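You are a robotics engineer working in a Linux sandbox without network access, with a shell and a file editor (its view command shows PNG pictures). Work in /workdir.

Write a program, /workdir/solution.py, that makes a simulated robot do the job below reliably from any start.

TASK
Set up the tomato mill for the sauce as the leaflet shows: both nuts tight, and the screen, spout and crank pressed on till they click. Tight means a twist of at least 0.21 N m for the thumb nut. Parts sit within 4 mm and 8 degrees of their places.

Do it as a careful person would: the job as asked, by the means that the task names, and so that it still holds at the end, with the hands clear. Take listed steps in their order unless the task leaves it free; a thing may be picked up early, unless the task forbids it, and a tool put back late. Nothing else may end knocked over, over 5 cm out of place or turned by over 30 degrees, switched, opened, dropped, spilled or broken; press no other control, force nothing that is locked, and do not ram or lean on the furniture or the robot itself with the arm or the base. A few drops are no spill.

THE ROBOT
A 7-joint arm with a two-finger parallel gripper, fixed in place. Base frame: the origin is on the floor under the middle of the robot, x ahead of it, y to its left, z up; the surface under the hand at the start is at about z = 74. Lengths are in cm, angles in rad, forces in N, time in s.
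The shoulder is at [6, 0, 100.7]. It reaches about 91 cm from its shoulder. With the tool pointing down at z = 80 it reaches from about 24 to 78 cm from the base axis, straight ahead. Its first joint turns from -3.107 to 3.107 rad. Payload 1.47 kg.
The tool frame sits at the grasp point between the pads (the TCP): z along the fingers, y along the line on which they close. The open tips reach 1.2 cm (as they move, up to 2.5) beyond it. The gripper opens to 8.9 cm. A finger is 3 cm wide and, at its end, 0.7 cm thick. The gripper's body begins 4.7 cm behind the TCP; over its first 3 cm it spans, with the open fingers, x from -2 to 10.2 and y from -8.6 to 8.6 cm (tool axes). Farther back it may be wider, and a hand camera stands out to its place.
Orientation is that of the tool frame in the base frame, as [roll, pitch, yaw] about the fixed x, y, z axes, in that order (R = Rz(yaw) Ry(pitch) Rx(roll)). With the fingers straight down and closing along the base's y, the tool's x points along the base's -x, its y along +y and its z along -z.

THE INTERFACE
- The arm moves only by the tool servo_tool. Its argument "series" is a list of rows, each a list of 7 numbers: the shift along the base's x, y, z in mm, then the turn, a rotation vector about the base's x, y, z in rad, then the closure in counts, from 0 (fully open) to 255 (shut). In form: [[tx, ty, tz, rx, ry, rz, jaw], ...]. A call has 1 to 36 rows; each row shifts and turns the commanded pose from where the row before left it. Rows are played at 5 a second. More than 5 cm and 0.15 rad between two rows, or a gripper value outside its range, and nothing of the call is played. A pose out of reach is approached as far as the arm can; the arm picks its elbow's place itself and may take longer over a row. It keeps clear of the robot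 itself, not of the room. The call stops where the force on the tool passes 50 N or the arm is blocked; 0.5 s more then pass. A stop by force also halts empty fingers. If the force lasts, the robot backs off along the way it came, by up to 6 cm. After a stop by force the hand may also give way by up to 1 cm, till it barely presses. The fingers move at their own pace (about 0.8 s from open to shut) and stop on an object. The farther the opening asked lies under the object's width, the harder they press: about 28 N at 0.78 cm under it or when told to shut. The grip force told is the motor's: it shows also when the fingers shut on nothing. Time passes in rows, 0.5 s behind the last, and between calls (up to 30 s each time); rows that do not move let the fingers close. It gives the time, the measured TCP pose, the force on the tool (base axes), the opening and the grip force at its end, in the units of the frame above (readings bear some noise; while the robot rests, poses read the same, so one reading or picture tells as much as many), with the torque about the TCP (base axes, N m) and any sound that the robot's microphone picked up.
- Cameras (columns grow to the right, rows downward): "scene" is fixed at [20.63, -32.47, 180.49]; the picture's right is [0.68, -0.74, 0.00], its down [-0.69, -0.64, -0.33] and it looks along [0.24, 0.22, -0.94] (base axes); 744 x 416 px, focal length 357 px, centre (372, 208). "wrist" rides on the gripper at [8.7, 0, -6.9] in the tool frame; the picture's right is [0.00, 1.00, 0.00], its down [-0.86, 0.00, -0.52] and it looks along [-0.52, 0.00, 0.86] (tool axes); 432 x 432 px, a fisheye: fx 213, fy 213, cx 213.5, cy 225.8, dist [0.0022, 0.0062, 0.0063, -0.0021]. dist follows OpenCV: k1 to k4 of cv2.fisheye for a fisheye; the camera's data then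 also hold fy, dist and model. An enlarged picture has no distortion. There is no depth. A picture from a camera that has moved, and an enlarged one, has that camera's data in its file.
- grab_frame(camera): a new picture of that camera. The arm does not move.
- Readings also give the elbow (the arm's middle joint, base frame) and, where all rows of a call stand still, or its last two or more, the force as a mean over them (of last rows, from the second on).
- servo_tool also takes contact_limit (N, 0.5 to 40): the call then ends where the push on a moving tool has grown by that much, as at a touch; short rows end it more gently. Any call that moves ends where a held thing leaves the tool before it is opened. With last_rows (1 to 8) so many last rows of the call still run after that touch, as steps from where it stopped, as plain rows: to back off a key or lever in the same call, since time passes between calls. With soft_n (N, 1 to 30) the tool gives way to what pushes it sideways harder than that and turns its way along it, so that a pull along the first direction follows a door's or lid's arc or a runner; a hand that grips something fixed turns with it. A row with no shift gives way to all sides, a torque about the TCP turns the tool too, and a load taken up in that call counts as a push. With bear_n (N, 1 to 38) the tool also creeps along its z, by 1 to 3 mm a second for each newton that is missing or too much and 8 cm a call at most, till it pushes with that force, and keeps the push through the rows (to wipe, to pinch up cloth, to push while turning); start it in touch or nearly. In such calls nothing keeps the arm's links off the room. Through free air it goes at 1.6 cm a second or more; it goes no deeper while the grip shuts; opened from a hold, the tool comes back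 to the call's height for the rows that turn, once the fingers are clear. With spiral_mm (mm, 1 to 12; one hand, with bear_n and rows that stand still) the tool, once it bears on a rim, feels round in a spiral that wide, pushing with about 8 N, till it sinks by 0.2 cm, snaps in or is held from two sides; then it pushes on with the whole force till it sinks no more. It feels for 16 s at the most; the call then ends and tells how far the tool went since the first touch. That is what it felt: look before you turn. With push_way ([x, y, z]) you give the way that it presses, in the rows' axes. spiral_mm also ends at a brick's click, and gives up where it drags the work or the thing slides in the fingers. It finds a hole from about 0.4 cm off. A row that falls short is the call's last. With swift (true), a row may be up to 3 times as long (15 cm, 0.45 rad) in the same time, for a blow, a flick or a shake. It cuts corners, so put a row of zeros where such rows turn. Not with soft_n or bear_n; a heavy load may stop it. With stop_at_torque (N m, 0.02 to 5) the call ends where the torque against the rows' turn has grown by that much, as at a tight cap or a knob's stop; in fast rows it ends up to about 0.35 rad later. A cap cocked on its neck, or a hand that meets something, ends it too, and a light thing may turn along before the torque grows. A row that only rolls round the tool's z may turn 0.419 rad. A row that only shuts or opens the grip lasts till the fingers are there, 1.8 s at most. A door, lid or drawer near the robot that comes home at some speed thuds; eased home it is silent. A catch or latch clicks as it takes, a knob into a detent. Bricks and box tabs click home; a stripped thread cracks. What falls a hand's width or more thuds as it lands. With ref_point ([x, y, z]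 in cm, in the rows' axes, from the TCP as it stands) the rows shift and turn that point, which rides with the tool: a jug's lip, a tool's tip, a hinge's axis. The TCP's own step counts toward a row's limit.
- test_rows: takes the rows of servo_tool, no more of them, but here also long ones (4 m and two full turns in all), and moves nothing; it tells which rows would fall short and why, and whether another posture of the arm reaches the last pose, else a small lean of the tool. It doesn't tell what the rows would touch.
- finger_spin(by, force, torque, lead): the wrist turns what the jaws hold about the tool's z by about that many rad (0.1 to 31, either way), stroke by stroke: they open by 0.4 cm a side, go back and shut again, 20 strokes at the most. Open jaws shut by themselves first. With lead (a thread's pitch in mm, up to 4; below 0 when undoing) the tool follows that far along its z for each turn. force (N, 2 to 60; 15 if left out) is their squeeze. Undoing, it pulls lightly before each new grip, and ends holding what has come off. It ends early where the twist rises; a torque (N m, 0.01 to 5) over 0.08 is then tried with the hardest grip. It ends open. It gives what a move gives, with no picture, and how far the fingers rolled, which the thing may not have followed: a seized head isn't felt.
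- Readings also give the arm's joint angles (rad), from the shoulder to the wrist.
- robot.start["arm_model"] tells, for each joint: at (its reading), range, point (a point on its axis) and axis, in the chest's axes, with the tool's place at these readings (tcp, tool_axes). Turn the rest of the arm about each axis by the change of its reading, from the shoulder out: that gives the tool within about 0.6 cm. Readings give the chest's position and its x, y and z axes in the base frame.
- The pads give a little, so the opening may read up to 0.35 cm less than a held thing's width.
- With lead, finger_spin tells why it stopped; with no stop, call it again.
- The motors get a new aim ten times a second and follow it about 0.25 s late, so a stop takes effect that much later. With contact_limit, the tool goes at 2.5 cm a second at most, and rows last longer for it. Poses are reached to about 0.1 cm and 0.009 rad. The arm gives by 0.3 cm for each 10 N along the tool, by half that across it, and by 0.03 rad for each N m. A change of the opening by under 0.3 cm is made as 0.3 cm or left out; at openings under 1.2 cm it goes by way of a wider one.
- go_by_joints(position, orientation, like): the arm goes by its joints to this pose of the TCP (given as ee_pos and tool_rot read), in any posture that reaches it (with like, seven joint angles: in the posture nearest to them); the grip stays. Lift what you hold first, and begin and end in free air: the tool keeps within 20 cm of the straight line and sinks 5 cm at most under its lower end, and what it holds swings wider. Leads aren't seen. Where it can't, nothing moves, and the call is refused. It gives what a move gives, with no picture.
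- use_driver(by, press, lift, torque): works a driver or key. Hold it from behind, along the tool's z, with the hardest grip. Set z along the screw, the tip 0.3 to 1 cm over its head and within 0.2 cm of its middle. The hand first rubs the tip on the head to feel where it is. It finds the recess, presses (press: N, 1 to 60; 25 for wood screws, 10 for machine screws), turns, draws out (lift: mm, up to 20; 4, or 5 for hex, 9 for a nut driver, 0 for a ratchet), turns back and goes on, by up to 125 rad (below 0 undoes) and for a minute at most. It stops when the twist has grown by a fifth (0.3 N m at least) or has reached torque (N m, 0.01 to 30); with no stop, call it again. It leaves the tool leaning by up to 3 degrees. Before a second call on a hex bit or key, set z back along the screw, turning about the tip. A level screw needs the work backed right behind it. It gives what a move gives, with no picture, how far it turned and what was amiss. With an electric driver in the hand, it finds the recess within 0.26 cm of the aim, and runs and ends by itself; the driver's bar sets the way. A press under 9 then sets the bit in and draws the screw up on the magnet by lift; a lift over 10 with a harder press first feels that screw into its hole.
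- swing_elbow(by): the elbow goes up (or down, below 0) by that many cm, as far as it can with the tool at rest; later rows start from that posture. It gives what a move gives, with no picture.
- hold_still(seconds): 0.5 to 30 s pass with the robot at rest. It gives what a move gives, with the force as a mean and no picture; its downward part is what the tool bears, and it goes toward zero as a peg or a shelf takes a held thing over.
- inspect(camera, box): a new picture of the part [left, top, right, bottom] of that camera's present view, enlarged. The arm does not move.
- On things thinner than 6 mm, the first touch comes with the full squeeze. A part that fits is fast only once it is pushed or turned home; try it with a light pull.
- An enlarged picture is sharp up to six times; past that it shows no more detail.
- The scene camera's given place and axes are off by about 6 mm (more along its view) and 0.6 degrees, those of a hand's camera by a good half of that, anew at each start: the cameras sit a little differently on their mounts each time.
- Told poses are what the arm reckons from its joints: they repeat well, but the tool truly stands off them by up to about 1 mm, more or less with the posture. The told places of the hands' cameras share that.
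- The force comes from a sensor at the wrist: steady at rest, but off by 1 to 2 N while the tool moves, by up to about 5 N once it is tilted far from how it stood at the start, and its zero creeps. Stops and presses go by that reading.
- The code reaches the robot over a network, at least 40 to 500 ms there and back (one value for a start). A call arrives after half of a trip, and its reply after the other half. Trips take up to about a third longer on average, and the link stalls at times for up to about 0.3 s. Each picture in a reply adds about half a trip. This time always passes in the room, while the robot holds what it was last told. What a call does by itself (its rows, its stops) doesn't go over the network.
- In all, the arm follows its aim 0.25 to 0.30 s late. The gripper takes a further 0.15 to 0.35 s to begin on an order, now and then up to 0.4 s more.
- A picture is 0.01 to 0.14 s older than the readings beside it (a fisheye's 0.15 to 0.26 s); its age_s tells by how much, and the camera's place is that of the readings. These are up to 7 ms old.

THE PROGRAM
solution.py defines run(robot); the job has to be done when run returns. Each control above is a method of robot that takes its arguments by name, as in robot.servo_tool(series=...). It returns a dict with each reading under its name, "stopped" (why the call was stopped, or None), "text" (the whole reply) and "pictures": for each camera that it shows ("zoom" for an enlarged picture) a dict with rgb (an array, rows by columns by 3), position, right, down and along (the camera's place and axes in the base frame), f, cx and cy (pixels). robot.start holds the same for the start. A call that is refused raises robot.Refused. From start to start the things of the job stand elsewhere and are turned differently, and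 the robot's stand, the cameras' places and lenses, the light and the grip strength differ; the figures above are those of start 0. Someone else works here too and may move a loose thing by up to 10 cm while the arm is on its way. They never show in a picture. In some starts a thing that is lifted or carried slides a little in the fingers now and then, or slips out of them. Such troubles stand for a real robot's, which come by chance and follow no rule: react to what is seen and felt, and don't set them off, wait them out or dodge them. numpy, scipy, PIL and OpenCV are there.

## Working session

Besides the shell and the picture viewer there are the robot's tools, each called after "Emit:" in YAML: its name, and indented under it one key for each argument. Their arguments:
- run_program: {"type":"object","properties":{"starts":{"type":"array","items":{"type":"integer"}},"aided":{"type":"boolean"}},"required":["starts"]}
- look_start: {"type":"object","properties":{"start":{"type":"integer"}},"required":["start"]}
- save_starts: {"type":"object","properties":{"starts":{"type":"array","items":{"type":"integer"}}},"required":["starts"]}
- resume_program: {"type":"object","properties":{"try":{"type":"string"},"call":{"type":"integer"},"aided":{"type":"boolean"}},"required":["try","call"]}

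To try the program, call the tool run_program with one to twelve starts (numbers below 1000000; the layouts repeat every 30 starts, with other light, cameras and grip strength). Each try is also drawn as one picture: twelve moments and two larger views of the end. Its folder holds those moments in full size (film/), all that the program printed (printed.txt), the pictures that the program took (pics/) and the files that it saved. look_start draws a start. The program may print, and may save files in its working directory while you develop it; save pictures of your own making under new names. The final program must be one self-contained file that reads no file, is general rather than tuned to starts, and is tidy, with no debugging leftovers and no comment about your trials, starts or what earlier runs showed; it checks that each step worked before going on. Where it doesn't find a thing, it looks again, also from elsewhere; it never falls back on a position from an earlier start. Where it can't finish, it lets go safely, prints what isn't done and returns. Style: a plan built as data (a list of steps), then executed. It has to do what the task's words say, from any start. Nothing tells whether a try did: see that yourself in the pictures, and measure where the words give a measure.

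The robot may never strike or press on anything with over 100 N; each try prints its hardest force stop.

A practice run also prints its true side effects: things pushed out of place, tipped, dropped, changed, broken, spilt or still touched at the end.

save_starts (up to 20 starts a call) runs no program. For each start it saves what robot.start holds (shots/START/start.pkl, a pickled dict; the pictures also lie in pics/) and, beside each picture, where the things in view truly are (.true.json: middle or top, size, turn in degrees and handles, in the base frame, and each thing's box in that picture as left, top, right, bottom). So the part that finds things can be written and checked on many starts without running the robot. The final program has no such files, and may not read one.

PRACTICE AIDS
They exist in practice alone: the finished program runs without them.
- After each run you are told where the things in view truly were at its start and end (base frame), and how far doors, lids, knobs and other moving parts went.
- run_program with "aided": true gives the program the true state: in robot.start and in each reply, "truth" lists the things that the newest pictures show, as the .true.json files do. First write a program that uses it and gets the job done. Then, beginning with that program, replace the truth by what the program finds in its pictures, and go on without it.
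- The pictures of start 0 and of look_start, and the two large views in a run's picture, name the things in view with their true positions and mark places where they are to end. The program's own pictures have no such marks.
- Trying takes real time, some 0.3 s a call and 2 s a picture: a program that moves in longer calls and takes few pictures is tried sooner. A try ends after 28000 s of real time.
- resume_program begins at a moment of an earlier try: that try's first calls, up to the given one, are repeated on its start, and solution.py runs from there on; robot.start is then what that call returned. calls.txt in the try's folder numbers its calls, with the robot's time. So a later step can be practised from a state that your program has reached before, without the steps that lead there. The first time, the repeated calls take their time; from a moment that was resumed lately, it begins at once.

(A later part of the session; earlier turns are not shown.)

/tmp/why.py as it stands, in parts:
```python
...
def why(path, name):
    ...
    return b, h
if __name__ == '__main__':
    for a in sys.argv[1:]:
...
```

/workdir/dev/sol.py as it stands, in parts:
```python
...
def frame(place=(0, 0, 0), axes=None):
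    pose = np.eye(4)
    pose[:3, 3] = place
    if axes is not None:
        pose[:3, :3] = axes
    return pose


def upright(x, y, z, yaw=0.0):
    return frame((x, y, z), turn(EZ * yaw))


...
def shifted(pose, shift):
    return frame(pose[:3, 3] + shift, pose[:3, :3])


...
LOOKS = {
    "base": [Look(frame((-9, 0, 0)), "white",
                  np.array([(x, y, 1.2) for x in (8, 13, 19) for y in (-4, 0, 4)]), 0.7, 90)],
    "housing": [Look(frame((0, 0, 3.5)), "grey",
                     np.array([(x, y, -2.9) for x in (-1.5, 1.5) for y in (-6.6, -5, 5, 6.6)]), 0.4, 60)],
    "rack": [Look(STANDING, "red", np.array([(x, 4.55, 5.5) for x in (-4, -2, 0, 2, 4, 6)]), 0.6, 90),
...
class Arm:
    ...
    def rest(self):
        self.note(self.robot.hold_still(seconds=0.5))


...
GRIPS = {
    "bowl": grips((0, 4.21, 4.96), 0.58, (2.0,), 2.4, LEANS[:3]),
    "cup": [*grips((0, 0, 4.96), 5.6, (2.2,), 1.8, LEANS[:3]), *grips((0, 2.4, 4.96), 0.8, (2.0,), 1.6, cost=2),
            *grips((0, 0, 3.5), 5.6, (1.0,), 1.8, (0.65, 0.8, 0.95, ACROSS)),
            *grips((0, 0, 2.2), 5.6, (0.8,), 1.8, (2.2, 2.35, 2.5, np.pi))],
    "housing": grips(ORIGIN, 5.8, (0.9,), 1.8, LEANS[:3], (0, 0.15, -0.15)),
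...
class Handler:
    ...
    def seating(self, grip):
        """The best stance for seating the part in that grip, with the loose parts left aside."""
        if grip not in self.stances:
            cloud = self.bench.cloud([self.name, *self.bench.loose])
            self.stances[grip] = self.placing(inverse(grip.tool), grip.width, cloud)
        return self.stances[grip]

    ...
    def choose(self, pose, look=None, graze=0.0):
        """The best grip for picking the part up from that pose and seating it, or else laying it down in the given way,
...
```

```bash
cd /workdir/dev; cat > /tmp/a.py <<'E'
exec(open('/tmp/why.py').read().split("if __name__")[0])
import time
b,h=why('/workdir/runs/061_start1015/state_t904.pkl','crank')
pose=b.poses['crank']; print(b.bumps and b.bumps[0].round(2))
print([i for i,g in enumerate(GRIPS['crank']) if h.seating(g)])
b.bumps=[]
for d in ((0,0,0),(0.2,-0.1,0),(0.3,0,0),(0,0,-0.05),(0,0,0.05)):
    p=shifted(upright(19.53,39.64,75.2,np.radians(-120))@frame(axes=LOOKS['crank'][0].rest[:3,:3]),np.array(d,float))
    c=h.choose(p); print(d, c and (GRIPS['crank'].index(c[0]), c[1].cost, c[1].postures))
E
python3 /tmp/a.py; sed -n '/#895 /,/#904 /p' ../runs/061_start1015/log.txt | sed 's/the commanded pose.*//; s/stops so far.*//' | cut -c1-220;  sed -n '/#814 /,/#823 /p' ../runs/061_start1015/log.txt | sed 's/the commanded pose.*//; s/stops so far.*//' | cut -c1-220
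```

```text
## /workdir/runs/061_start1015/state_t904.pkl crank [19.55 39.66 75.17] up in part [-0.   -1.    0.02] lowest -0.035765050230068596 dist 41.92638087029435
0 (np.float64(-0.26), 'table', np.float64(0.5), True) [True, True, False]
1 (np.float64(-0.26), 'table', np.float64(0.5), True) [True, True, False]
4 (np.float64(0.08), 'housing', np.float64(0.5), True) [True, True, False]
5 (np.float64(0.08), 'housing', np.float64(0.5), True) [True, True, False]
8 (np.float64(-0.38), 'table', np.float64(0.63), True) [True, True, False]
9 (np.float64(-0.38), 'table', np.float64(0.63), True) [True, True, False]
12 (np.float64(0.08), 'housing', np.float64(0.63), True) [True, True, False]
13 (np.float64(0.08), 'housing', np.float64(0.63), True) [True, True, False]
16 (np.float64(-0.78), 'table', np.float64(0.76), True) [False, True, False]
17 (np.float64(-0.47), 'table', np.float64(0.76), True) [False, True, False]
20 (np.float64(-0.2), 'table', np.float64(0.76), True) [True, True, False]
21 (np.float64(0.08), 'housing', np.float64(0.76), True) [True, True, False]
24 (np.float64(0.56), 'table', np.float64(0.01), True) [True, False, False]
25 (np.float64(0.56), 'table', np.float64(0.01), True) [True, False, False]
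28 (np.float64(0.41), 'table', np.float64(0.25), True) [True, False, False]
29 (np.float64(0.41), 'table', np.float64(0.25), True) [True, False, False]
32 (np.float64(-0.12), 'housing', np.float64(0.02), True) [True, False, False]
33 (np.float64(-0.12), 'housing', np.float64(0.02), True) [True, False, False]
36 (np.float64(-0.17), 'table', np.float64(0.76), True) [True, True, False]
37 (np.float64(0.16), 'table', np.float64(0.76), True) [True, True, False]
42 (np.float64(-0.76), 'near nut', np.float64(0.35), True) [True, False, False]
43 (np.float64(-1.79), 'housing', np.float64(0.35), True) [True, False, False]
46 (np.float64(0.69), 'table', np.float64(0.02), True) [True, False, False]
47 (np.float64(-1.77), 'worm', np.float64(0.02), True) [True, False, False]
[[-0.63  0.5  -0.6  18.27]
 [ 0.36  0.87  0.35 42.21]
 [ 0.69  0.   -0.72 76.96]
 [ 0.    0.    0.    1.  ]]
[0, 1, 4, 5, 8, 9, 12, 13, 16, 17, 20, 21]
(0, 0, 0) (21, np.float64(8.003141306971301), [array([ 0.71,  0.17, -0.01,  2.19,  0.76,  1.23, -2.36]), array([ 0.94,  0.38,  0.05,  2.29,  1.07,  0.88, -2.51])])
(0.2, -0.1, 0) None
(0.3, 0, 0) None
(0, 0, -0.05) (21, np.float64(8.003614470372876), [array([ 0.71,  0.17, -0.01,  2.19,  0.76,  1.23, -2.36]), array([ 0.94,  0.38,  0.06,  2.29,  1.07,  0.88, -2.51])])
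(0, 0, 0.05) (21, np.float64(8.026459658133271), [array([ 0.71,  0.17, -0.01,  2.19,  0.76,  1.23, -2.36]), array([ 0.94,  0.38,  0.05,  2.29,  1.07,  0.88, -2.51])])
  #895 servo t1968 r211 [-0.79  0.49  3.89]  [14.95 44.06 85.16] F [-0.9  0.3 -0.9] T [-0.07 -0.17  0.01] w 1.730 0.100  
  #896 servo t1970 r212 [0. 0. 0.]  [14.97 44.08 85.15] F [-0.8  0.4 -0.9] T [-0.08 -0.16  0.01] w 1.730 0.000  mean force: [-0.84, 0.38, -0.97]
  #897 go_by t1971 r213   [14.96 44.02 90.43] F [-0.7  0.  -1. ] T [-0.03 -0.14  0.01] w 1.730 0.000 [ 1.39  0.08  0.08  2.13 -0.25  1.05 -1.02] 
  #898 go_by t1973 r214   [27.95 36.57 89.81] F [-0.4  0.6 -1.3] T [0.   0.09 0.03] w 1.730 0.200 [ 0.7   0.14 -0.02  2.18  0.76  1.25 -2.34] 
  #899 go_by t1974 r215   [27.89 36.57 88.54] F [-0.2  0.6 -1.1] T [0.   0.1  0.05] w 1.730 0.000 [ 0.7   0.17 -0.01  2.19  0.76  1.23 -2.36] 
  #900 hold_ t1975 r215  {'seconds': 0.5} [27.89 36.59 88.56] F [-0.2  0.6 -1.2] T [0.   0.1  0.05] w 1.730 0.200  mean force: [-0.26, 0.61, -1.08]
 fit20 crank share 0.76 [19.55 39.66 75.17] yaw -119.7 moved [-0.06 -0.04 -0.03] [0.11 0.24 0.26]  n1 first 0.76
  #902 servo t1981 r219 [-6.94  4.05 -8.33] {'contact_limit': 5} [21.88 40.11 81.39] F [-1.2  0.4 -0.5] T [ 0.02 -0.01  0.02] w 1.730 0.100  stopped in row 22: the force on the tool changed by as much as was asked; 
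TROUBLE the hand met something on its way to the crank
  #903 hold_ t1982 r221  {'seconds': 0.5} [21.93 40.11 81.4 ] F [-0.9  0.4 -0.6] T [0.01 0.   0.02] w 1.730 0.000  mean force: [-1.08, 0.33, -0.46]
== state t904 at call 904
  #905 hold_ t1983 r224  {'seconds': 0.5} [21.93 40.11 81.4 ] F [-1.   0.3 -0.5] T [ 0.03 -0.01  0.  ] w 1.730 0.000  mean force: [-0.96, 0.31, -0.59]
  #906 servo t1984 r225 [0. 0. 0.]  [21.98 40.12 81.42] F [-0.8 -0.3 -0.4] T [ 0.07  0.   -0.04] w 2.710 0.100  mean force: [-0.95, 0.0, -0.5]
  #907 servo t1986 r227 [ 2.4  -1.38  2.89]  [24.4  38.65 84.27] F [-0.6  0.4 -1.2] T [0.02 0.06 0.  ] w 2.710 0.100  
  #908 servo t1987 r227 [ 2.4  -1.38  2.89]  [26.77 37.32 87.19] F [-0.4  0.5 -1.2] T [0.01 0.08 0.02] w 2.710 0.100  
  #909 servo t1989 r228 [0. 0. 0.]  [26.77 37.34 87.16] F [-0.6  0.6 -1.1] T [-0.01  0.06  0.02] w 8.880 0.000  mean force: [-0.59, 0.54, -1.13]
  #910 go_by t1990 r229   [26.78 37.37 88.88] F [-0.4  0.3 -1.1] T [0.04 0.08 0.  ] w 8.880 0.000 [ 0.69  0.15  0.03  2.2   0.77  1.21 -2.34] 
  #911 go_by t1992 r230   [15.4  45.34 96.89] F [-0.5  0.3 -1.1] T [-0.02 -0.04  0.  ] w 8.880 0.100 [ 1.22 -0.08  0.04  2.15  0.28  1.   -1.4 ] 
  #912 hold_ t1993 r230  {'seconds': 0.5} [15.42 45.33 96.86] F [-0.6  0.3 -0.8] T [-0.02 -0.05  0.  ] w 8.880 0.000  mean force: [-0.57, 0.18, -0.83]
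  #914 go_by t1997 r234   [19.99 44.44 96.88] F [-0.8  0.3 -0.6] T [-0.04 -0.16 -0.01] w 8.880 0.000 [ 1.29 -0.07  0.07  2.15 -0.27  1.    1.39] 
  #915 hold_ t1998 r234  {'seconds': 0.5} [19.98 44.44 96.88] F [-0.9  0.2 -0.7] T [-0.04 -0.17 -0.01] w 8.880 0.000  mean force: [-0.81, 0.29, -0.66]
 fit21 crank share 0.50 [19.36 39.53 75.03] yaw -120.5 moved [ 0.22 -0.12 -0.09] [-5.6  -7.08 -1.05]  n2 first 0.50
  #917 go_by t2002 r237   [16.7  41.3  99.75] F [-0.6  0.5 -0.8] T [-0.01 -0.1  -0.05] w 8.880 0.100 [ 1.3  -0.49  0.02  2.61  0.02  0.52 -0.02] 
  #918 hold_ t2003 r238  {'seconds': 0.5} [16.7  41.31 99.72] F [-0.5  0.6 -0.8] T [-0.02 -0.1  -0.04] w 8.880 0.000  mean force: [-0.56, 0.49, -0.85]
  #920 go_by t2010 r247   [14.79 44.95 96.95] F [-0.6  0.5 -1. ] T [-0.05 -0.07  0.  ] w 8.880 0.100 [ 1.27 -0.1   0.01  2.17  0.28  1.   -1.4 ] 
  #921 hold_ t2011 r248  {'seconds': 0.5} [14.75 44.93 96.92] F [-0.7  0.6 -1.1] T [-0.06 -0.06  0.01] w 8.880 0.000  mean force: [-0.73, 0.53, -1.08]
  #923 go_by t2015 r250   [19.36 44.01 96.92] F [-1.   0.3 -0.8] T [-0.04 -0.19 -0.01] w 8.880 0.000 [ 1.26 -0.09  0.12  2.17 -0.27  1.    1.38] 
  #924 hold_ t2016 r251  {'seconds': 0.5} [19.36 44.   96.91] F [-1.   0.4 -0.8] T [-0.05 -0.19 -0.01] w 8.880 0.000  mean force: [-0.97, 0.36, -0.83]
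 fit22 crank share 0.47 [19.32 39.54 74.58] yaw -120.6 moved [ 0.02  0.51 -0.57] [-8.64 -5.54  5.02]  n6 first 0.47
  #926 go_by t2022 r255   [30.31 42.64 96.91] F [-0.8  0.4 -0.9] T [-0.03 -0.09 -0.01] w 8.880 0.100 [ 1.06  0.02 -0.1   2.05  0.28  1.02 -1.39] 
  #927 hold_ t2023 r256  {'seconds': 0.5} [30.29 42.65 96.9 ] F [-0.8  0.5 -0.8] T [-0.04 -0.1  -0.01] w 8.880 0.000  mean force: [-0.73, 0.44, -0.84]
  #929 go_by t2027 r258   [34.35 40.38 96.92] F [-1.1  0.3 -0.8] T [-0.04 -0.21  0.  ] w 8.880 0.200 [ 1.07  0.02 -0.02  2.05 -0.28  1.01  1.38] 
  #930 hold_ t2028 r259  {'seconds': 0.5} [34.35 40.38 96.93] F [-1.1  0.4 -0.7] T [-0.06 -0.2   0.  ] w 8.880 0.000  mean force: [-1.1, 0.32, -0.71]
 fit23 crank share 0.14 [31.88 44.61 78.92] yaw 54.4 moved [ 0.45 -2.7   3.08] [15.25  0.72 -5.8 ]  n2 first 0.12
  #932 go_by t2033 r262   [27.37 44.92 96.94] F [-0.8  0.4 -0.9] T [-0.03 -0.1  -0.01] w 8.880 0.000 [ 0.96  0.03  0.07  2.03  0.28  1.02 -1.38] 
  #933 hold_ t2034 r263  {'seconds': 0.5} [27.36 44.93 96.94] F [-0.9  0.5 -0.8] T [-0.05 -0.11 -0.01] w 8.880 0.100  mean force: [-0.89, 0.49, -0.91]
  #935 go_by t2038 r266   [31.55 42.96 96.96] F [-0.9  0.  -1.1] T [-0.01 -0.19  0.01] w 8.880 0.000 [ 1.02  0.04  0.1   2.02 -0.28  1.02  1.39] 
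  #936 hold_ t2040 r267  {'seconds': 0.5} [31.58 42.97 96.91] F [-1.   0.2 -0.9] T [-0.03 -0.2   0.  ] w 8.880 0.000  mean force: [-1.05, 0.16, -0.82]
 fit24 crank share 0.29 [31.66 40.23 78.01] yaw -121.5 moved [-0.71 -0.19  2.77] [ 8.23 -5.34 -1.14]  n4 first 0.27
  #938 go_by t2045 r271   [21.6  59.43 96.87] F [-0.7  0.5 -1. ] T [-0.05 -0.08  0.  ] w 8.880 0.100 [ 1.23  0.43  0.    1.5   0.26  1.14 -1.34] 
  #939 hold_ t2046 r271  {'seconds': 0.5} [21.61 59.44 96.88] F [-0.8  0.4 -0.9] T [-0.04 -0.09 -0.01] w 8.880 0.000  mean force: [-0.89, 0.49, -0.99]
  #941 go_by t2050 r274   [26.14 58.31 96.87] F [-0.5  0.3 -1. ] T [-0.04 -0.13 -0.01] w 8.880 0.100 [ 1.38  0.44 -0.08  1.49 -0.22  1.14  1.32] 
  #942 hold_ t2051 r275  {'seconds': 0.5} [26.12 58.32 96.87] F [-0.7  0.5 -0.7] T [-0.07 -0.15 -0.02] w 8.880 0.000  mean force: [-0.69, 0.48, -0.78]
 fit25 crank share 0.07 [29.07 57.64 73.78] yaw 47.4 moved [ 0.54 -0.34 -1.61] [ 1.45 17.79 -0.77]  n2 first 0.07
  #944 go_by t2056 r279   [ 1.55 54.54 96.87] F [-0.6  0.8 -0.9] T [-0.09 -0.05  0.03] w 8.880 0.100 [ 1.45  0.19  0.13  1.83  0.25  1.04 -1.36] 
  #945 hold_ t2057 r279  {'seconds': 0.5} [ 1.56 54.56 96.88] F [-0.5  0.7 -0.9] T [-0.08 -0.04  0.02] w 8.880 0.100  mean force: [-0.58, 0.69, -0.88]
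  #947 go_by t2061 r283   [ 6.17 54.97 96.91] F [-0.9  0.5 -1.2] T [-0.05 -0.18 -0.03] w 8.880 0.100 [ 1.7   0.21 -0.05  1.81 -0.26  1.06  1.36] 
  #948 hold_ t2062 r283  {'seconds': 0.5} [ 6.17 54.97 96.9 ] F [-1.   0.5 -1.1] T [-0.05 -0.2  -0.03] w 8.880 0.100  mean force: [-0.92, 0.42, -1.18]
 fit26 crank share 0.23 [ 0.02 50.88 74.8 ] yaw -92.9 moved [ 1.35  1.19 -0.36] [ 2.01 -6.05 15.12]  n2 first 0.12
  #950 go_by t2066 r286   [ 16.47  40.35 102.65] F [-1.4  1.1 -0.6] T [-0.08 -0.2  -0.11] w 8.880 0.000 [ 1.3  -0.58  0.02  2.61  0.02  0.58 -0.01] 
  #951 hold_ t2067 r287  {'seconds': 0.5} [ 16.46  40.3  102.52] F [-1.   0.6 -0.9] T [-0.02 -0.15 -0.08] w 8.880 0.000  mean force: [-1.08, 0.57, -0.86]
  #953 go_by t2070 r289   [ 14.5   46.01 102.55] F [-0.9  0.8 -1.2] T [-0.08 -0.08  0.01] w 8.880 0.000 [ 1.29 -0.11 -0.01  2.03  0.26  1.15 -1.32] 
  #954 hold_ t2071 r290  {'seconds': 0.5} [ 14.5   46.   102.55] F [-0.9  0.7 -1.1] T [-0.07 -0.09  0.01] w 8.880 0.100  mean force: [-0.96, 0.72, -1.08]
  #956 go_by t2075 r292   [ 21.14  44.55 102.59] F [-1.   0.6 -1.2] T [-0.09 -0.2  -0.02] w 8.880 0.100 [ 1.25 -0.1   0.09  2.02 -0.25  1.15  1.32] 
  #957 hold_ t2076 r293  {'seconds': 0.5} [ 21.13  44.54 102.59] F [-0.9  0.5 -1.1] T [-0.08 -0.18 -0.02] w 8.880 0.000  mean force: [-0.89, 0.53, -1.13]
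  #959 go_by t2079 r295   [ 16.33  42.23 101.94] F [-0.5  0.5 -1. ] T [-0.08 -0.09  0.  ] w 8.880 0.100 [ 1.32 -0.15  0.05  2.05 -0.09  1.23 -0.51] 
  #960 go_by t2082 r297   [ 11.33  39.8  101.8 ] F [-0.9  0.7 -1. ] T [-0.11 -0.11  0.02] w 8.880 0.000 [ 1.43 -0.2  -0.03  2.1   0.07  1.31 -2.33] 
  #961 hold_ t2083 r298  {'seconds': 0.5} [ 11.34  39.81 101.78] F [-0.9  0.8 -1. ] T [-0.12 -0.12  0.03] w 8.880 0.200  mean force: [-0.87, 0.7, -1.05]
== state r962 at call 962
RUMMAGE crank [17.51 43.98 77.  ] 676 [0.31 0.32 0.32 0.37]
 fit27 crank share 0.82 [25.26 31.79 82.74] yaw 122.6 moved [-0.03 -1.89  0.82] [ -1.52  11.29 -17.91]  n24 first 0.20
  #963 go_by t2115 r476   [15.4  45.32 96.8 ] F [-0.8  0.7 -0.9] T [-0.08 -0.09  0.01] w 8.880 0.000 [ 1.29 -0.08 -0.03  2.16  0.28  1.   -1.39] 
  #964 hold_ t2117 r476  {'seconds': 0.5} [15.37 45.3  96.83] F [-0.9  0.8 -1.1] T [-0.09 -0.09  0.01] w 8.880 0.000  mean force: [-0.83, 0.77, -1.13]
  #966 go_by t2121 r479   [19.99 44.33 96.85] F [-0.8  0.7 -0.9] T [-0.1  -0.16 -0.02] w 8.880 0.100 [ 1.34 -0.07  0.02  2.15 -0.28  1.    1.4 ] 
  #967 hold_ t2122 r480  {'seconds': 0.5} [19.98 44.33 96.83] F [-0.9  0.7 -0.9] T [-0.1  -0.18 -0.02] w 8.880 0.000  mean force: [-0.78, 0.63, -0.91]
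 fit28 crank share 0.48 [19.34 39.52 74.76] yaw -120.5 moved [ 0.19 -0.13 -0.39] [-7.68 -6.2  -1.36]  n2 first 0.48
  #969 go_by t2127 r483   [15.33 45.33 96.86] F [-1.   0.5 -0.8] T [-0.05 -0.11  0.  ] w 8.880 0.000 [ 1.34 -0.08 -0.07  2.16  0.27  1.   -1.39] 
  #970 hold_ t2128 r484  {'seconds': 0.5} [15.34 45.33 96.85] F [-0.9  0.6 -0.9] T [-0.06 -0.1   0.  ] w 8.880 0.100  mean force: [-0.93, 0.58, -0.87]
  #972 go_by t2132 r486   [19.9  44.36 96.85] F [-1.   0.7 -0.8] T [-0.11 -0.19 -0.02] w 8.880 0.100 [ 1.2  -0.07  0.16  2.15 -0.27  1.    1.39] 
  #973 hold_ t2134 r487  {'seconds': 0.5} [19.91 44.32 96.87] F [-0.8  0.7 -0.8] T [-0.09 -0.16 -0.02] w 8.880 0.100  mean force: [-0.73, 0.61, -0.8]
 fit29 crank share 0.58 [19.46 39.6  75.36] yaw -120.1 moved [ 0.05 -0.06  0.18] [-1.94 -3.71 -0.48]  n2 first 0.53
  #975 go_by t2138 r491   [15.41 45.31 96.84] F [-0.4  0.7 -1. ] T [-0.08 -0.03  0.02] w 8.880 0.100 [ 1.21 -0.08  0.05  2.16  0.29  1.   -1.4 ] 
  #976 hold_ t2140 r491  {'seconds': 0.5} [15.41 45.32 96.86] F [-0.5  0.5 -0.9] T [-0.06 -0.04  0.02] w 8.880 0.000  mean force: [-0.48, 0.62, -0.84]
  #978 go_by t2144 r494   [19.99 44.34 96.87] F [-0.6  0.4 -0.7] T [-0.06 -0.12 -0.01] w 8.880 0.000 [ 1.26 -0.07  0.1   2.15 -0.28  1.    1.39] 
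  #979 hold_ t2145 r495  {'seconds': 0.5} [19.98 44.34 96.87] F [-0.6  0.4 -0.6] T [-0.06 -0.13 -0.01] w 8.880 0.100  mean force: [-0.62, 0.38, -0.64]
 fit30 crank share 0.54 [19.46 39.58 75.4 ] yaw -120.3 moved [ 0.05 -0.05  0.23] [-2.24 -6.07 -0.82]  n2 first 0.53
  #981 go_by t2150 r498   [ 57.57  17.07 100.1 ] F [-0.9  0.7 -1. ] T [-0.07 -0.14 -0.02] w 8.880 0.100 [ 0.24  0.16 -0.01  1.78  0.27  1.13 -1.36] 
  #982 hold_ t2151 r499  {'seconds': 0.5} [ 57.54  17.08 100.1 ] F [-0.8  0.9 -1. ] T [-0.09 -0.12 -0.02] w 8.880 0.000  mean force: [-0.84, 0.79, -0.91]
  #984 go_by t2155 r502   [ 59.    12.76 100.2 ] F [-0.4  0.6 -0.3] T [-0.09 -0.09  0.01] w 8.880 0.100 [ 0.38  0.17 -0.06  1.77 -0.25  1.14  1.35] 
  #985 hold_ t2156 r502  {'seconds': 0.5} [ 59.01  12.73 100.13] F [-0.7  0.3 -0.5] T [-0.06 -0.13  0.02] w 8.880 0.100  mean force: [-0.63, 0.35, -0.52]
 fit31 hopper share 0.70 [57.39 14.68 74.05] yaw 3.2 moved [-0.02  0.03  0.07] [-0.02 -0.23  3.14]  n2 first 0.70
  #987 go_by t2161 r506   [ 26.42  28.52 100.33] F [-0.5  0.5 -0.8] T [-0.04 -0.07  0.  ] w 8.880 0.100 [ 0.84 -0.5  -0.03  2.44  0.25  1.14 -1.36] 
  #988 hold_ t2162 r507  {'seconds': 0.5} [ 26.47  28.52 100.34] F [-0.6  0.6 -0.9] T [-0.06 -0.07  0.  ] w 8.880 0.000  mean force: [-0.55, 0.51, -0.88]
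  #990 go_by t2167 r509   [ 30.18  25.74 100.32] F [-0.7  0.8 -0.6] T [-0.13 -0.14 -0.02] w 8.880 0.100 [ 0.87 -0.49  0.07  2.43 -0.23  1.13  1.35] 
  #991 hold_ t2168 r510  {'seconds': 0.5} [ 30.18  25.72 100.31] F [-0.7  0.6 -0.7] T [-0.09 -0.15  0.  ] w 8.880 0.000  mean force: [-0.77, 0.52, -0.63]
 fit32 pusher share 0.46 [27.75 26.43 74.04] yaw 0.3 moved [-0.02 -0.01  0.05] [0.   0.11 0.24]  n2 first 0.46
  #993 go_by t2173 r514   [15.33 45.35 97.02] F [-0.9  0.4 -0.8] T [-0.05 -0.1   0.  ] w 8.880 0.100 [ 1.27 -0.08  0.    2.15  0.28  1.   -1.4 ] 
  #994 hold_ t2174 r514  {'seconds': 0.5} [15.34 45.32 97.01] F [-0.8  0.5 -0.8] T [-0.05 -0.09  0.01] w 8.880 0.100  mean force: [-0.81, 0.45, -0.83]
  #996 go_by t2178 r517   [19.88 44.32 96.94] F [-0.6  0.6 -0.5] T [-0.09 -0.13 -0.02] w 8.880 0.000 [ 1.31 -0.07  0.05  2.15 -0.28  1.    1.39] 
< truncated lines 125-271 >
...an force: [-0.38, 0.81, 0.04]
  #1148 go_by t2481 r867   [21.49 56.62 92.67] F [-0.1  0.8 -0.2] T [-0.12 -0.02  0.02] w 2.530 0.000 [ 1.29  0.61 -0.01  1.28  0.05  1.45 -1.35] 
  #1149 servo t2483 r868 [-0.44 -0.78 -4.41] {'contact_limit': 5} [21.15 55.75 88.33] F [-0.1  0.6  0.1] T [-0.08 -0.01  0.02] w 2.530 0.100  
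  #1150 servo t2485 r869 [0. 0. 0.]  [21.14 55.75 88.31] F [-0.1  0.5  0.1] T [-0.07 -0.01  0.02] w 1.200 27.700  mean force: [-0.08, 0.51, 0.1]
  #1151 servo t2486 r870 [-1.56  0.89  0.  ] {'contact_limit': 4} [21.16 55.79 88.29] F [0.2 0.3 0.3] T [-0.19 -0.12 -0.02] w 1.200 27.700  stopped in row 3: the force on the tool changed by as much as was asked; 
  #1152 servo t2487 r871 [0. 0. 0.]  [21.16 55.79 88.29] F [0.3 0.5 0.4] T [-0.16 -0.1  -0.01] w 1.200 27.800  mean force: [0.32, 0.36, 0.48]
  #1153 servo t2488 r873 [0. 0. 0.]  [21.15 55.79 88.29] F [-0.1  1.  -0.1] T [-0.15 -0.01  0.02] w 2.210 0.000  mean force: [0.01, 0.89, 0.05]
  #1154 servo t2490 r874 [0.39 0.69 3.92]  [21.49 56.43 92.19] F [-0.2  0.7 -0.3] T [-0.11 -0.02  0.02] w 2.210 0.000  
  #1155 servo t2491 r874 [0.39 0.69 3.92]  [21.88 57.15 96.17] F [-0.1  0.9  0.1] T [-0.12 -0.01  0.02] w 2.210 0.000  
  #1156 servo t2493 r875 [0. 0. 0.]  [21.89 57.14 96.18] F [0.  0.9 0.1] T [-0.12 -0.01  0.02] w 4.990 0.000  mean force: [-0.05, 0.84, 0.11]
  #1157 go_by t2495 r876   [18.03 43.47 90.27] F [-0.3  1.3  0.1] T [-0.19 -0.04  0.02] w 4.990 0.100 [ 1.24  0.06  0.05  2.15  0.04  0.99 -1.33] 
  #1158 go_by t2496 r877   [18.05 43.39 89.01] F [-0.4  0.8 -0.1] T [-0.12 -0.06  0.02] w 4.990 0.100 [ 1.24  0.07  0.05  2.17  0.04  0.95 -1.34] 
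  #1159 hold_ t2497 r877  {'seconds': 0.5} [18.05 43.38 89.02] F [-0.5  0.8 -0.1] T [-0.12 -0.07  0.02] w 4.990 0.000  mean force: [-0.48, 0.78, -0.12]
 fit54 crank share 0.63 [19.76 39.44 75.32] yaw -120.9 moved [-0.01  0.01 -0.02] [-0.26  0.89  0.05]  n1 first 0.63
  #1161 servo t2501 r880 [-0.41 -0.46 -7.26] {'contact_limit': 5} [17.6  42.97 81.79] F [-0.3  1.   0. ] T [-0.14 -0.04  0.02] w 4.990 0.100  
 fit55 crank share 0.58 [19.75 39.46 75.28] yaw -120.8 moved [-0.01 -0.01 -0.05] [0.02 0.62 0.12]  n1 first 0.58
  #1163 servo t2503 r882 [0. 0. 0.]  [17.63 42.97 81.8 ] F [-0.3  0.9 -0.1] T [-0.12 -0.05  0.02] w 1.680 0.100  mean force: [-0.27, 0.9, -0.08]
  #1164 servo t2506 r883 [-0.25 -0.16 -4.52] {'contact_limit': 5} [17.35 42.7  77.26] F [-0.3  1.  -0.1] T [-0.14 -0.03  0.02] w 1.680 0.100  
  #1165 servo t2507 r884 [0. 0. 0.]  [17.43 42.82 77.31] F [0.  1.1 0.1] T [-0.07 -0.05  0.  ] w 0.710 27.900  mean force: [-0.2, 0.93, 0.13]
  #1166 servo t2510 r886 [0.13 0.07 6.  ] {'contact_limit': 15} [17.49 42.92 83.3 ] F [ 0.   0.9 -0.7] T [-0.15 -0.01  0.01] w 0.710 28.100  
  #1167 go_by t2512 r889   [17.48 42.93 91.37] F [-0.4  1.2 -0.4] T [-0.19 -0.06  0.01] w 0.710 27.900 [ 1.19  0.01  0.1   2.19  0.04  0.99 -1.33] 
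  #1168 go_by t2515 r891   [16.49 45.66 91.26] F [-0.1  1.1 -0.7] T [-0.15 -0.01  0.01] w 0.710 27.800 [1.2  0.07 0.14 2.12 0.02 0.96 0.55] 
  #1169 go_by t2518 r894   [15.37 48.39 91.18] F [-0.3  1.  -0.8] T [-0.14 -0.06  0.01] w 0.710 28.100 [ 1.27  0.13  0.11  2.05 -0.01  0.96  2.44] 
  #1170 go_by t2519 r895   [15.41 48.45 88.98] F [-0.2  0.9 -0.7] T [-0.11 -0.04  0.01] w 0.690 28.300 [ 1.27  0.17  0.11  2.08 -0.01  0.9   2.44] 
  #1171 hold_ t2520 r896  {'seconds': 0.5} [15.41 48.42 88.98] F [-0.4  0.8 -0.6] T [-0.1  -0.06  0.01] w 0.690 27.300  mean force: [-0.37, 0.82, -0.68]
 fit56 crank share 0.62 [14.93 52.46 85.74] yaw 29.5 moved [-0.14  0.03  0.68] [-0.14  8.58  0.76]  n14 first 0.60
TRUTH crank err [-0.1   0.02 -0.67] tilt 89 c [13.4, 47.6, 86.9]
  #1173 servo t2525 r901 [ 0.18 -0.28 -8.17] {'contact_limit': 4} [15.61 47.97 80.79] F [-0.4  0.8 -0.5] T [-0.11 -0.06  0.01] w 0.690 27.200  
  #1174 servo t2529 r904 [ 0.   0.  -3.4] {'contact_limit': 3} [15.55 48.09 77.83] F [-0.3  1.   0. ] T [-0.12 -0.07  0.01] w 0.690 27.800  stopped in row 18: the force on the tool changed by as much as was asked; 
PARKED crank [14.85 52.52 75.2 ] yaw 30.0
  #1175 servo t2530 r905 [0. 0. 0.]  [15.54 48.01 77.81] F [-0.4  1.   0.1] T [-0.15 -0.06  0.01] w 1.730 0.000  mean force: [-0.45, 0.94, 0.04]
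  #1176 servo t2532 r906 [ 0.31 -0.54  3.95]  [15.91 47.51 81.76] F [-0.1  0.9 -0.1] T [-0.13  0.    0.01] w 1.730 0.100  
  #1177 servo t2534 r907 [ 0.31 -0.54  3.95]  [16.18 46.89 85.7 ] F [-0.3  1.1  0.1] T [-0.17 -0.04  0.01] w 1.730 0.000  
  #1178 servo t2535 r908 [0. 0. 0.]  [16.14 46.89 85.71] F [-0.1  1.3  0.3] T [-0.2  -0.01  0.02] w 4.990 0.000  mean force: [-0.06, 1.34, 0.27]
  #1179 go_by t2536 r909   [16.15 46.91 90.21] F [-0.5  1.1  0.1] T [-0.18 -0.07  0.01] w 4.990 0.100 [1.24 0.04 0.08 2.23 0.15 0.77 2.25] 
  #1180 go_by t2540 r911   [11.39 55.33 89.96] F [-0.5  0.8  0.2] T [-0.08 -0.07  0.  ] w 4.990 0.100 [ 1.59  0.75 -0.01  1.15 -0.24  1.69 -0.49] 
  #1181 go_by t2541 r911   [11.41 55.36 89.08] F [-0.3  0.7  0.2] T [-0.07 -0.05  0.  ] w 4.990 0.100 [ 1.58  0.76 -0.01  1.16 -0.24  1.66 -0.48] 
  #1182 hold_ t2542 r912  {'seconds': 0.5} [11.41 55.34 89.06] F [-0.3  0.7  0.2] T [-0.07 -0.05  0.  ] w 4.990 0.000  mean force: [-0.37, 0.77, 0.17]
 fit57 crank share 0.61 [14.72 52.54 75.18] yaw 29.7 moved [-0.08  0.07 -0.02] [ 0.05  0.04 -0.27]  n1 first 0.61
  #1184 servo t2547 r914 [ 2.08 -3.74 -7.87] {'contact_limit': 5} [13.5  51.51 81.08] F [-0.4  1.2  0.1] T [-0.14 -0.06 -0.01] w 4.990 0.000  
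 fit58 crank share 0.54 [14.73 52.59 75.22] yaw 29.9 moved [0.03 0.04 0.04] [0.16 0.08 0.19]  n1 first 0.54
  #1186 servo t2549 r916 [0. 0. 0.]  [13.48 51.53 81.1 ] F [-0.4  1.2  0.1] T [-0.14 -0.06 -0.01] w 1.730 0.100  mean force: [-0.42, 1.19, 0.19]
  #1187 servo t2551 r917 [ 1.1  -1.84 -3.91] {'contact_limit': 5} [14.57 49.79 77.21] F [-0.6  1.   0.3] T [-0.09 -0.08  0.01] w 1.730 0.100  
  #1188 servo t2552 r918 [0. 0. 0.]  [14.58 49.8  77.19] F [-0.6  0.9  0.1] T [-0.07 -0.11  0.03] w 0.690 28.000  mean force: [-0.57, 0.78, 0.15]
  #1189 servo t2556 r921 [-0.74  1.3   5.81] {'contact_limit': 15} [13.81 51.03 83.06] F [-0.5  0.5 -0.4] T [-0.03 -0.08  0.01] w 0.690 28.000  
  #1190 go_by t2557 r922   [13.77 51.02 96.27] F [-0.4  0.8 -0.3] T [-0.07 -0.07  0.  ] w 0.690 28.100 [ 1.52  0.53  0.04  1.32 -0.27  1.72 -0.52] 
  #1191 go_by t2559 r924   [-5.68 62.49 94.  ] F [-0.1  0.9 -0.8] T [-0.1  -0.01  0.04] w 0.690 28.100 [ 1.63  0.42  0.06  1.64  0.3   0.87 -0.61] 
  #1192 go_by t2561 r925   [-6.7  66.08 98.29] F [-0.5  0.7 -0.7] T [-0.08 -0.05 -0.02] w 0.690 28.100 [ 1.69  0.31  0.15  1.96  0.84  0.04 -0.68] 
  REFUSED go_by_joints it found no way there; nothing moved
  #1193 go_by t2562 r926   [-2.77 64.05 98.64] F [-0.9  1.2 -0.2] T [-0.16 -0.11 -0.1 ] w 0.690 27.600 [ 1.74  0.27  0.13  2.09  0.92 -0.24 -0.61] 
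  #1194 go_by t2563 r927   [ 2.2  59.77 98.64] F [-0.8  1.  -0.9] T [-0.08 -0.09 -0.13] w 0.690 28.500 [ 1.73  0.23  0.21  2.17  1.23 -0.52 -0.77] 
  #1195 go_by t2564 r928   [ 7.46 53.23 98.8 ] F [-0.5  0.8 -0.2] T [-0.12 -0.05 -0.12] w 0.690 27.800 [ 1.77  0.2   0.22  2.28  1.41 -0.81 -0.79] 
  #1196 go_by t2566 r930   [17.01 55.35 84.23] F [-0.8  0.9 -0.7] T [-0.09 -0.09 -0.15] w 0.690 27.400 [ 1.46  0.59  0.2   2.37  0.69 -0.96 -0.23] 
  #1197 hold_ t2567 r930  {'seconds': 0.5} [16.97 55.37 84.27] F [-0.9  0.7 -0.7] T [-0.08 -0.09 -0.14] w 0.690 28.000  mean force: [-0.84, 0.79, -0.66]
 fit59 crank share 0.66 [19.38 56.32 86.58] yaw -29.7 moved [-0.    0.1  -0.01] [ 0.27 -0.19  0.11]  n14 first 0.66
TRUTH crank err [-0.03 -0.01 -0.06] tilt 90 c [16.1, 58.2, 83.2]
 fit60 bowl+bush+cup+nut+housing+nut+screen+spout+worm share 0.60 [ 0.1   0.07 -0.05] yaw 0.1 moved [-0.    0.01  0.01] [ 0.06 -0.01  0.09]  0.2s
  #1200 servo t2570 r936 [-0.09  0.06 -0.01]  [16.87 55.5  84.26] F [-0.8  0.8 -0.3] T [-0.12 -0.07 -0.14] w 0.690 27.400  
  #1201 servo t2573 r939 [ 2.55 -1.44 -0.  ] {'contact_limit': 5} [19.45 53.93 84.2 ] F [-1.2  1.3 -0.2] T [-0.14 -0.08 -0.14] w 0.690 27.900  
 fit61 crank share 0.65 [21.86 54.89 86.51] yaw -29.8 moved [ 0. -0.  0.] [-0.   -0.1   0.12]  n14 first 0.65
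TRUTH crank err [ 0.05 -0.04 -0.03] tilt 90 c [18.5, 56.8, 83.1]
  #1203 servo t2576 r943 [0. 0. 0.]  [19.46 53.95 84.2 ] F [-0.7  1.   0.3] T [-0.13 -0.05 -0.14] w 1.730 0.200  mean force: [-0.78, 1.04, 0.12]
  #1204 servo t2577 r944 [-1.71 -3.02  1.98]  [17.69 50.88 86.26] F [-0.8  1.1 -0.2] T [-0.07 -0.1  -0.18] w 1.730 0.100  
  #1205 servo t2578 r945 [-1.71 -3.02  1.98]  [16.01 47.89 88.31] F [-0.7  0.5 -0.1] T [-0.05 -0.08 -0.12] w 1.730 0.000  
  #1206 servo t2580 r946 [0. 0. 0.]  [15.99 47.9  88.22] F [-0.8  0.8 -0.3] T [-0.04 -0.1  -0.15] w 8.880 0.000  mean force: [-0.81, 0.88, -0.2]
 fit62 bowl+bush+cup+nut+housing+nut+screen+spout+worm share 0.61 [ 0.31 -0.04 -0.07] yaw 0.1 moved [-0.01  0.01 -0.02] [ 0.01 -0.13  0.13]  0.3s
 fit63 crank share 0.51 [21.78 54.99 86.53] yaw -29.8 moved [-0.12 -0.01 -0.02] [ 0.83 -4.85 -0.24]  n2 first 0.49
CHECK crank 0.507 [-0.14 -0.01 -0.02]
TRUTH crank err [-0.02  0.07 -0.03] tilt 95 c [18.8, 56.7, 82.8]
  #1209 servo t2582 r948 [0. 0. 0.]  [15.99 47.9  88.22] F [-0.8  0.9 -0.2] T [-0.05 -0.1  -0.16] w 4.000 0.100  mean force: [-0.8, 0.88, -0.26]
  #1210 go_by t2584 r949   [11.09 48.94 89.16] F [-0.7  0.9 -0.3] T [-0.04 -0.09 -0.14] w 4.000 0.000 [ 1.61  0.34  0.27  2.59  0.95 -0.97 -0.27] 
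  #1211 go_by t2586 r950   [ 1.98 63.46 87.75] F [-0.6  1.   0.2] T [-0.14 -0.07 -0.02] w 4.000 0.000 [1.57 0.39 0.08 2.02 0.38 0.19 0.07] 
  #1212 go_by t2588 r951   [19.35 56.38 95.34] F [-0.5  0.9  0. ] T [-0.14 -0.09 -0.02] w 4.000 0.200 [ 1.43  0.45 -0.    1.47 -0.23  1.31  0.44] 
  #1213 servo t2591 r953 [ 1.12 -0.64 -5.04] {'contact_limit': 5} [20.49 55.69 90.24] F [-0.2  0.9 -0.1] T [-0.14 -0.05 -0.02] w 4.000 0.000  
  #1214 hold_ t2592 r953  {'seconds': 0.5} [20.45 55.71 90.28] F [-0.2  0.9 -0.2] T [-0.14 -0.05 -0.02] w 4.000 0.100  mean force: [-0.32, 0.86, -0.18]
  #1215 servo t2593 r954 [ 0.17 -0.1  -0.78] {'contact_limit': 5} [20.67 55.65 89.45] F [-0.2  0.7 -0.2] T [-0.1  -0.04 -0.01] w 4.000 0.000  
  #1216 servo t2594 r954 [ 0.   0.  -0.3]  [20.64 55.66 89.13] F [-0.4  0.9 -0.4] T [-0.14 -0.08 -0.02] w 4.000 0.100  
  #1217 servo t2595 r955 [ 0.   0.  -0.3]  [20.66 55.66 88.92] F [-0.6  0.5  1.7] T [-0.14 -0.11 -0.02] w 4.050 0.200  
  #1218 servo t2596 r956 [ 0.    0.   -0.28]  [20.64 55.69 88.87] F [-0.6  0.   4.5] T [-0.16 -0.16 -0.03] w 4.050 0.600  
  #1219 servo t2596 r957 [ 0.    0.   -0.23]  [20.6  55.73 88.86] F [-0.8 -0.1  7.3] T [-0.18 -0.24 -0.03] w 4.070 1.800  
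  #1220 servo t2597 r959 [ 0.    0.   -0.17]  [20.61 55.78 88.84] F [-1.  -1.3 10.6] T [-0.24 -0.28 -0.07] w 4.120 2.600  
  #1221 servo t2598 r960 [ 0.   0.  -0.1]  [20.6  55.78 88.83] F [-1.  -1.4 10.7] T [-0.26 -0.28 -0.07] w 4.120 2.900  
  #1222 servo t2599 r961 [ 0.   0.  -0.1]  [20.59 55.8  88.83] F [-1.6 -2.  12.2] T [-0.32 -0.35 -0.1 ] w 4.120 2.700  
  #1223 servo t2600 r962 [ 0.    0.   -0.07]  [20.58 55.82 88.81] F [-1.7 -2.9 13.9] T [-0.36 -0.38 -0.12] w 4.120 3.600  
  #1224 servo t2601 r964 [ 0.39 -0.22  0.07]  [21.   55.57 88.88] F [-1.5 -2.2 13.7] T [-0.33 -0.32 -0.11] w 3.800 2.900  
  #1225 hold_ t2602 r966  {'seconds': 0.5} [21.02 55.57 88.88] F [-1.4 -2.2 13.6] T [-0.33 -0.33 -0.1 ] w 3.800 3.400  mean force: [-1.4, -2.22, 13.64]
x 0.516 0.700 [ 0.49 -3.29 13.8 ] [[-2.33, 0.16, -0.5], [1.35, 0.13, 0.46]] False
  #1226 servo t2604 r968 [ 0.13 -0.07  0.06]  [21.03 55.52 88.95] F [-2.7 -1.5 13.5] T [-0.29 -0.33 -0.08] w 3.400 4.200  
  #1227 hold_ t2605 r969  {'seconds': 0.5} [21.03 55.52 88.95] F [-2.6 -1.6 13.5] T [-0.28 -0.32 -0.07] w 3.400 3.600  mean force: [-2.61, -1.5, 13.49]
x 0.196 0.300 [-0.85 -3.36 13.7 ] [[-2.09, 0.11, -0.41], [1.2, 0.1, 0.45]] False
  #1228 servo t2606 r971 [ 0.13 -0.07  0.06]  [21.   55.58 89.01] F [-4.2 -1.3 14.1] T [-0.33 -0.34 -0.11] w 3.130 3.300  
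  #1229 hold_ t2608 r973  {'seconds': 0.5} [21.01 55.57 89.01] F [-4.2 -1.3 14.2] T [-0.34 -0.34 -0.12] w 3.130 2.700  mean force: [-4.16, -1.41, 14.14]
x -0.124 0.030 [-2.39 -3.89 14.4 ] [[-1.99, 0.13, -0.33], [1.04, 0.12, 0.46]] False
  #1230 servo t2609 r975 [ 0.13 -0.07  0.05]  [21.07 55.51 89.06] F [-3.6  0.2 12.8] T [-0.25 -0.21 -0.11] w 2.990 8.200  heard: snap
  #1231 hold_ t2610 r976  {'seconds': 0.5} [21.07 55.51 89.05] F [-4.   0.1 13.2] T [-0.23 -0.21 -0.07] w 2.990 8.700  mean force: [-4.07, 0.21, 13.23]
x -0.444 -0.110 [-2.91 -2.57 13.4 ] [[-1.85, 0.12, -0.28], [1.05, 0.12, 0.47]] True
  #1232 servo t2611 r977 [-0.26  0.15  0.  ]  [21.07 55.52 89.04] F [-1.4 -3.3 14.1] T [-0.32 -0.2  -0.06] w 2.990 9.000  
  #1233 servo t2612 r978 [-0.26  0.15  1.86]  [20.86 55.51 90.02] F [-0.3  0.8 -0.8] T [-0.13 -0.08 -0.02] w 2.690 0.100  
  #1234 servo t2613 r979 [-0.86  0.49  3.88]  [19.92 55.96 93.9 ] F [-0.2  0.4 -0.2] T [-0.05 -0.05 -0.01] w 2.690 0.100  
  #1235 servo t2614 r979 [-0.86  0.49  3.88]  [19.07 56.5  97.67] F [-0.3  0.6 -0.4] T [-0.09 -0.06 -0.01] w 2.690 0.000  
  #1236 servo t2616 r980 [0. 0. 0.]  [19.1  56.48 97.75] F [-0.4  0.6 -0.1] T [-0.08 -0.08 -0.01] w 8.880 0.000  mean force: [-0.41, 0.53, -0.06]
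 fit64 bowl+bush+cup+nut+housing+nut+screen+spout+worm share 0.66 [ 0.15 -0.06 -0.01] yaw 0.1 moved [-0.02 -0.03  0.02] [ 0.01 -0.05  0.09]  0.3s
 fit65 crank share 0.49 [22.05 54.79 86.6 ] yaw -29.4 moved [ 0.19 -0.01  0.01] [0.31 0.28 0.15]  n1 first 0.49
CHECK crank 0.485 [ 0.19 -0.01  0.01]
TRUTH crank err [ 0.04 -0.02  0.07] tilt 89 c [18.7, 56.7, 83.1]
ALL DONE
  #814 go_by t1822 r100   [17.11 42.99 88.96] F [-0.3  0.3 -0.7] T [-0.04 -0.05  0.  ] w 8.880 0.000 [ 1.25  0.02  0.07  2.26 -0.01  0.87 -1.29] 
  #815 hold_ t1823 r100  {'seconds': 0.5} [17.09 43.02 88.95] F [-0.2  0.4 -0.6] T [-0.05 -0.05  0.  ] w 8.880 0.000  mean force: [-0.33, 0.32, -0.58]
 fit9 crank share 0.69 [19.83 39.66 75.19] yaw -120.5 moved [-0.04  0.24 -0.01] [ 0.25  0.73 -0.46]  n1 first 0.69
  #817 servo t1827 r103 [ 0.21 -0.13 -7.41] {'contact_limit': 5} [17.19 42.87 81.62] F [-0.3  0.6 -1.4] T [-0.08 -0.04  0.01] w 8.880 0.000  
 fit10 crank share 0.61 [19.79 39.62 75.17] yaw -120.6 moved [ 0.05 -0.01 -0.01] [-0.19 -0.85 -0.15]  n1 first 0.61
  #819 servo t1829 r106 [0. 0. 0.]  [17.21 42.89 81.61] F [-0.6  0.5 -0.9] T [-0.07 -0.09  0.01] w 1.630 0.100  mean force: [-0.53, 0.48, -0.91]
  #820 servo t1831 r107 [ 0.05  0.02 -4.52] {'contact_limit': 5} [17.32 42.89 77.12] F [-0.7  0.5 -0.9] T [-0.07 -0.12  0.01] w 1.630 0.200  
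  #821 servo t1833 r108 [0. 0. 0.]  [17.33 42.88 77.11] F [-0.7  0.3 -0.9] T [-0.07 -0.11  0.01] w 0.690 27.900  mean force: [-0.76, 0.4, -0.81]
  #822 servo t1835 r110 [-0.01  0.01  6.  ] {'contact_limit': 15} [17.34 42.91 81.26] F [-0.5 -0.1 -0.6] T [ 0.02 -0.08  0.  ] w 0.000 20.100  stopped in row 9: the held thing left the tool; 
TROUBLE the crank has slipped out of the fingers
  #823 hold_ t1836 r110  {'seconds': 0.5} [17.35 42.91 81.26] F [-0.5  0.1 -0.6] T [-0.01 -0.07  0.01] w 0.000 20.500  mean force: [-0.49, 0.08, -0.78]
```

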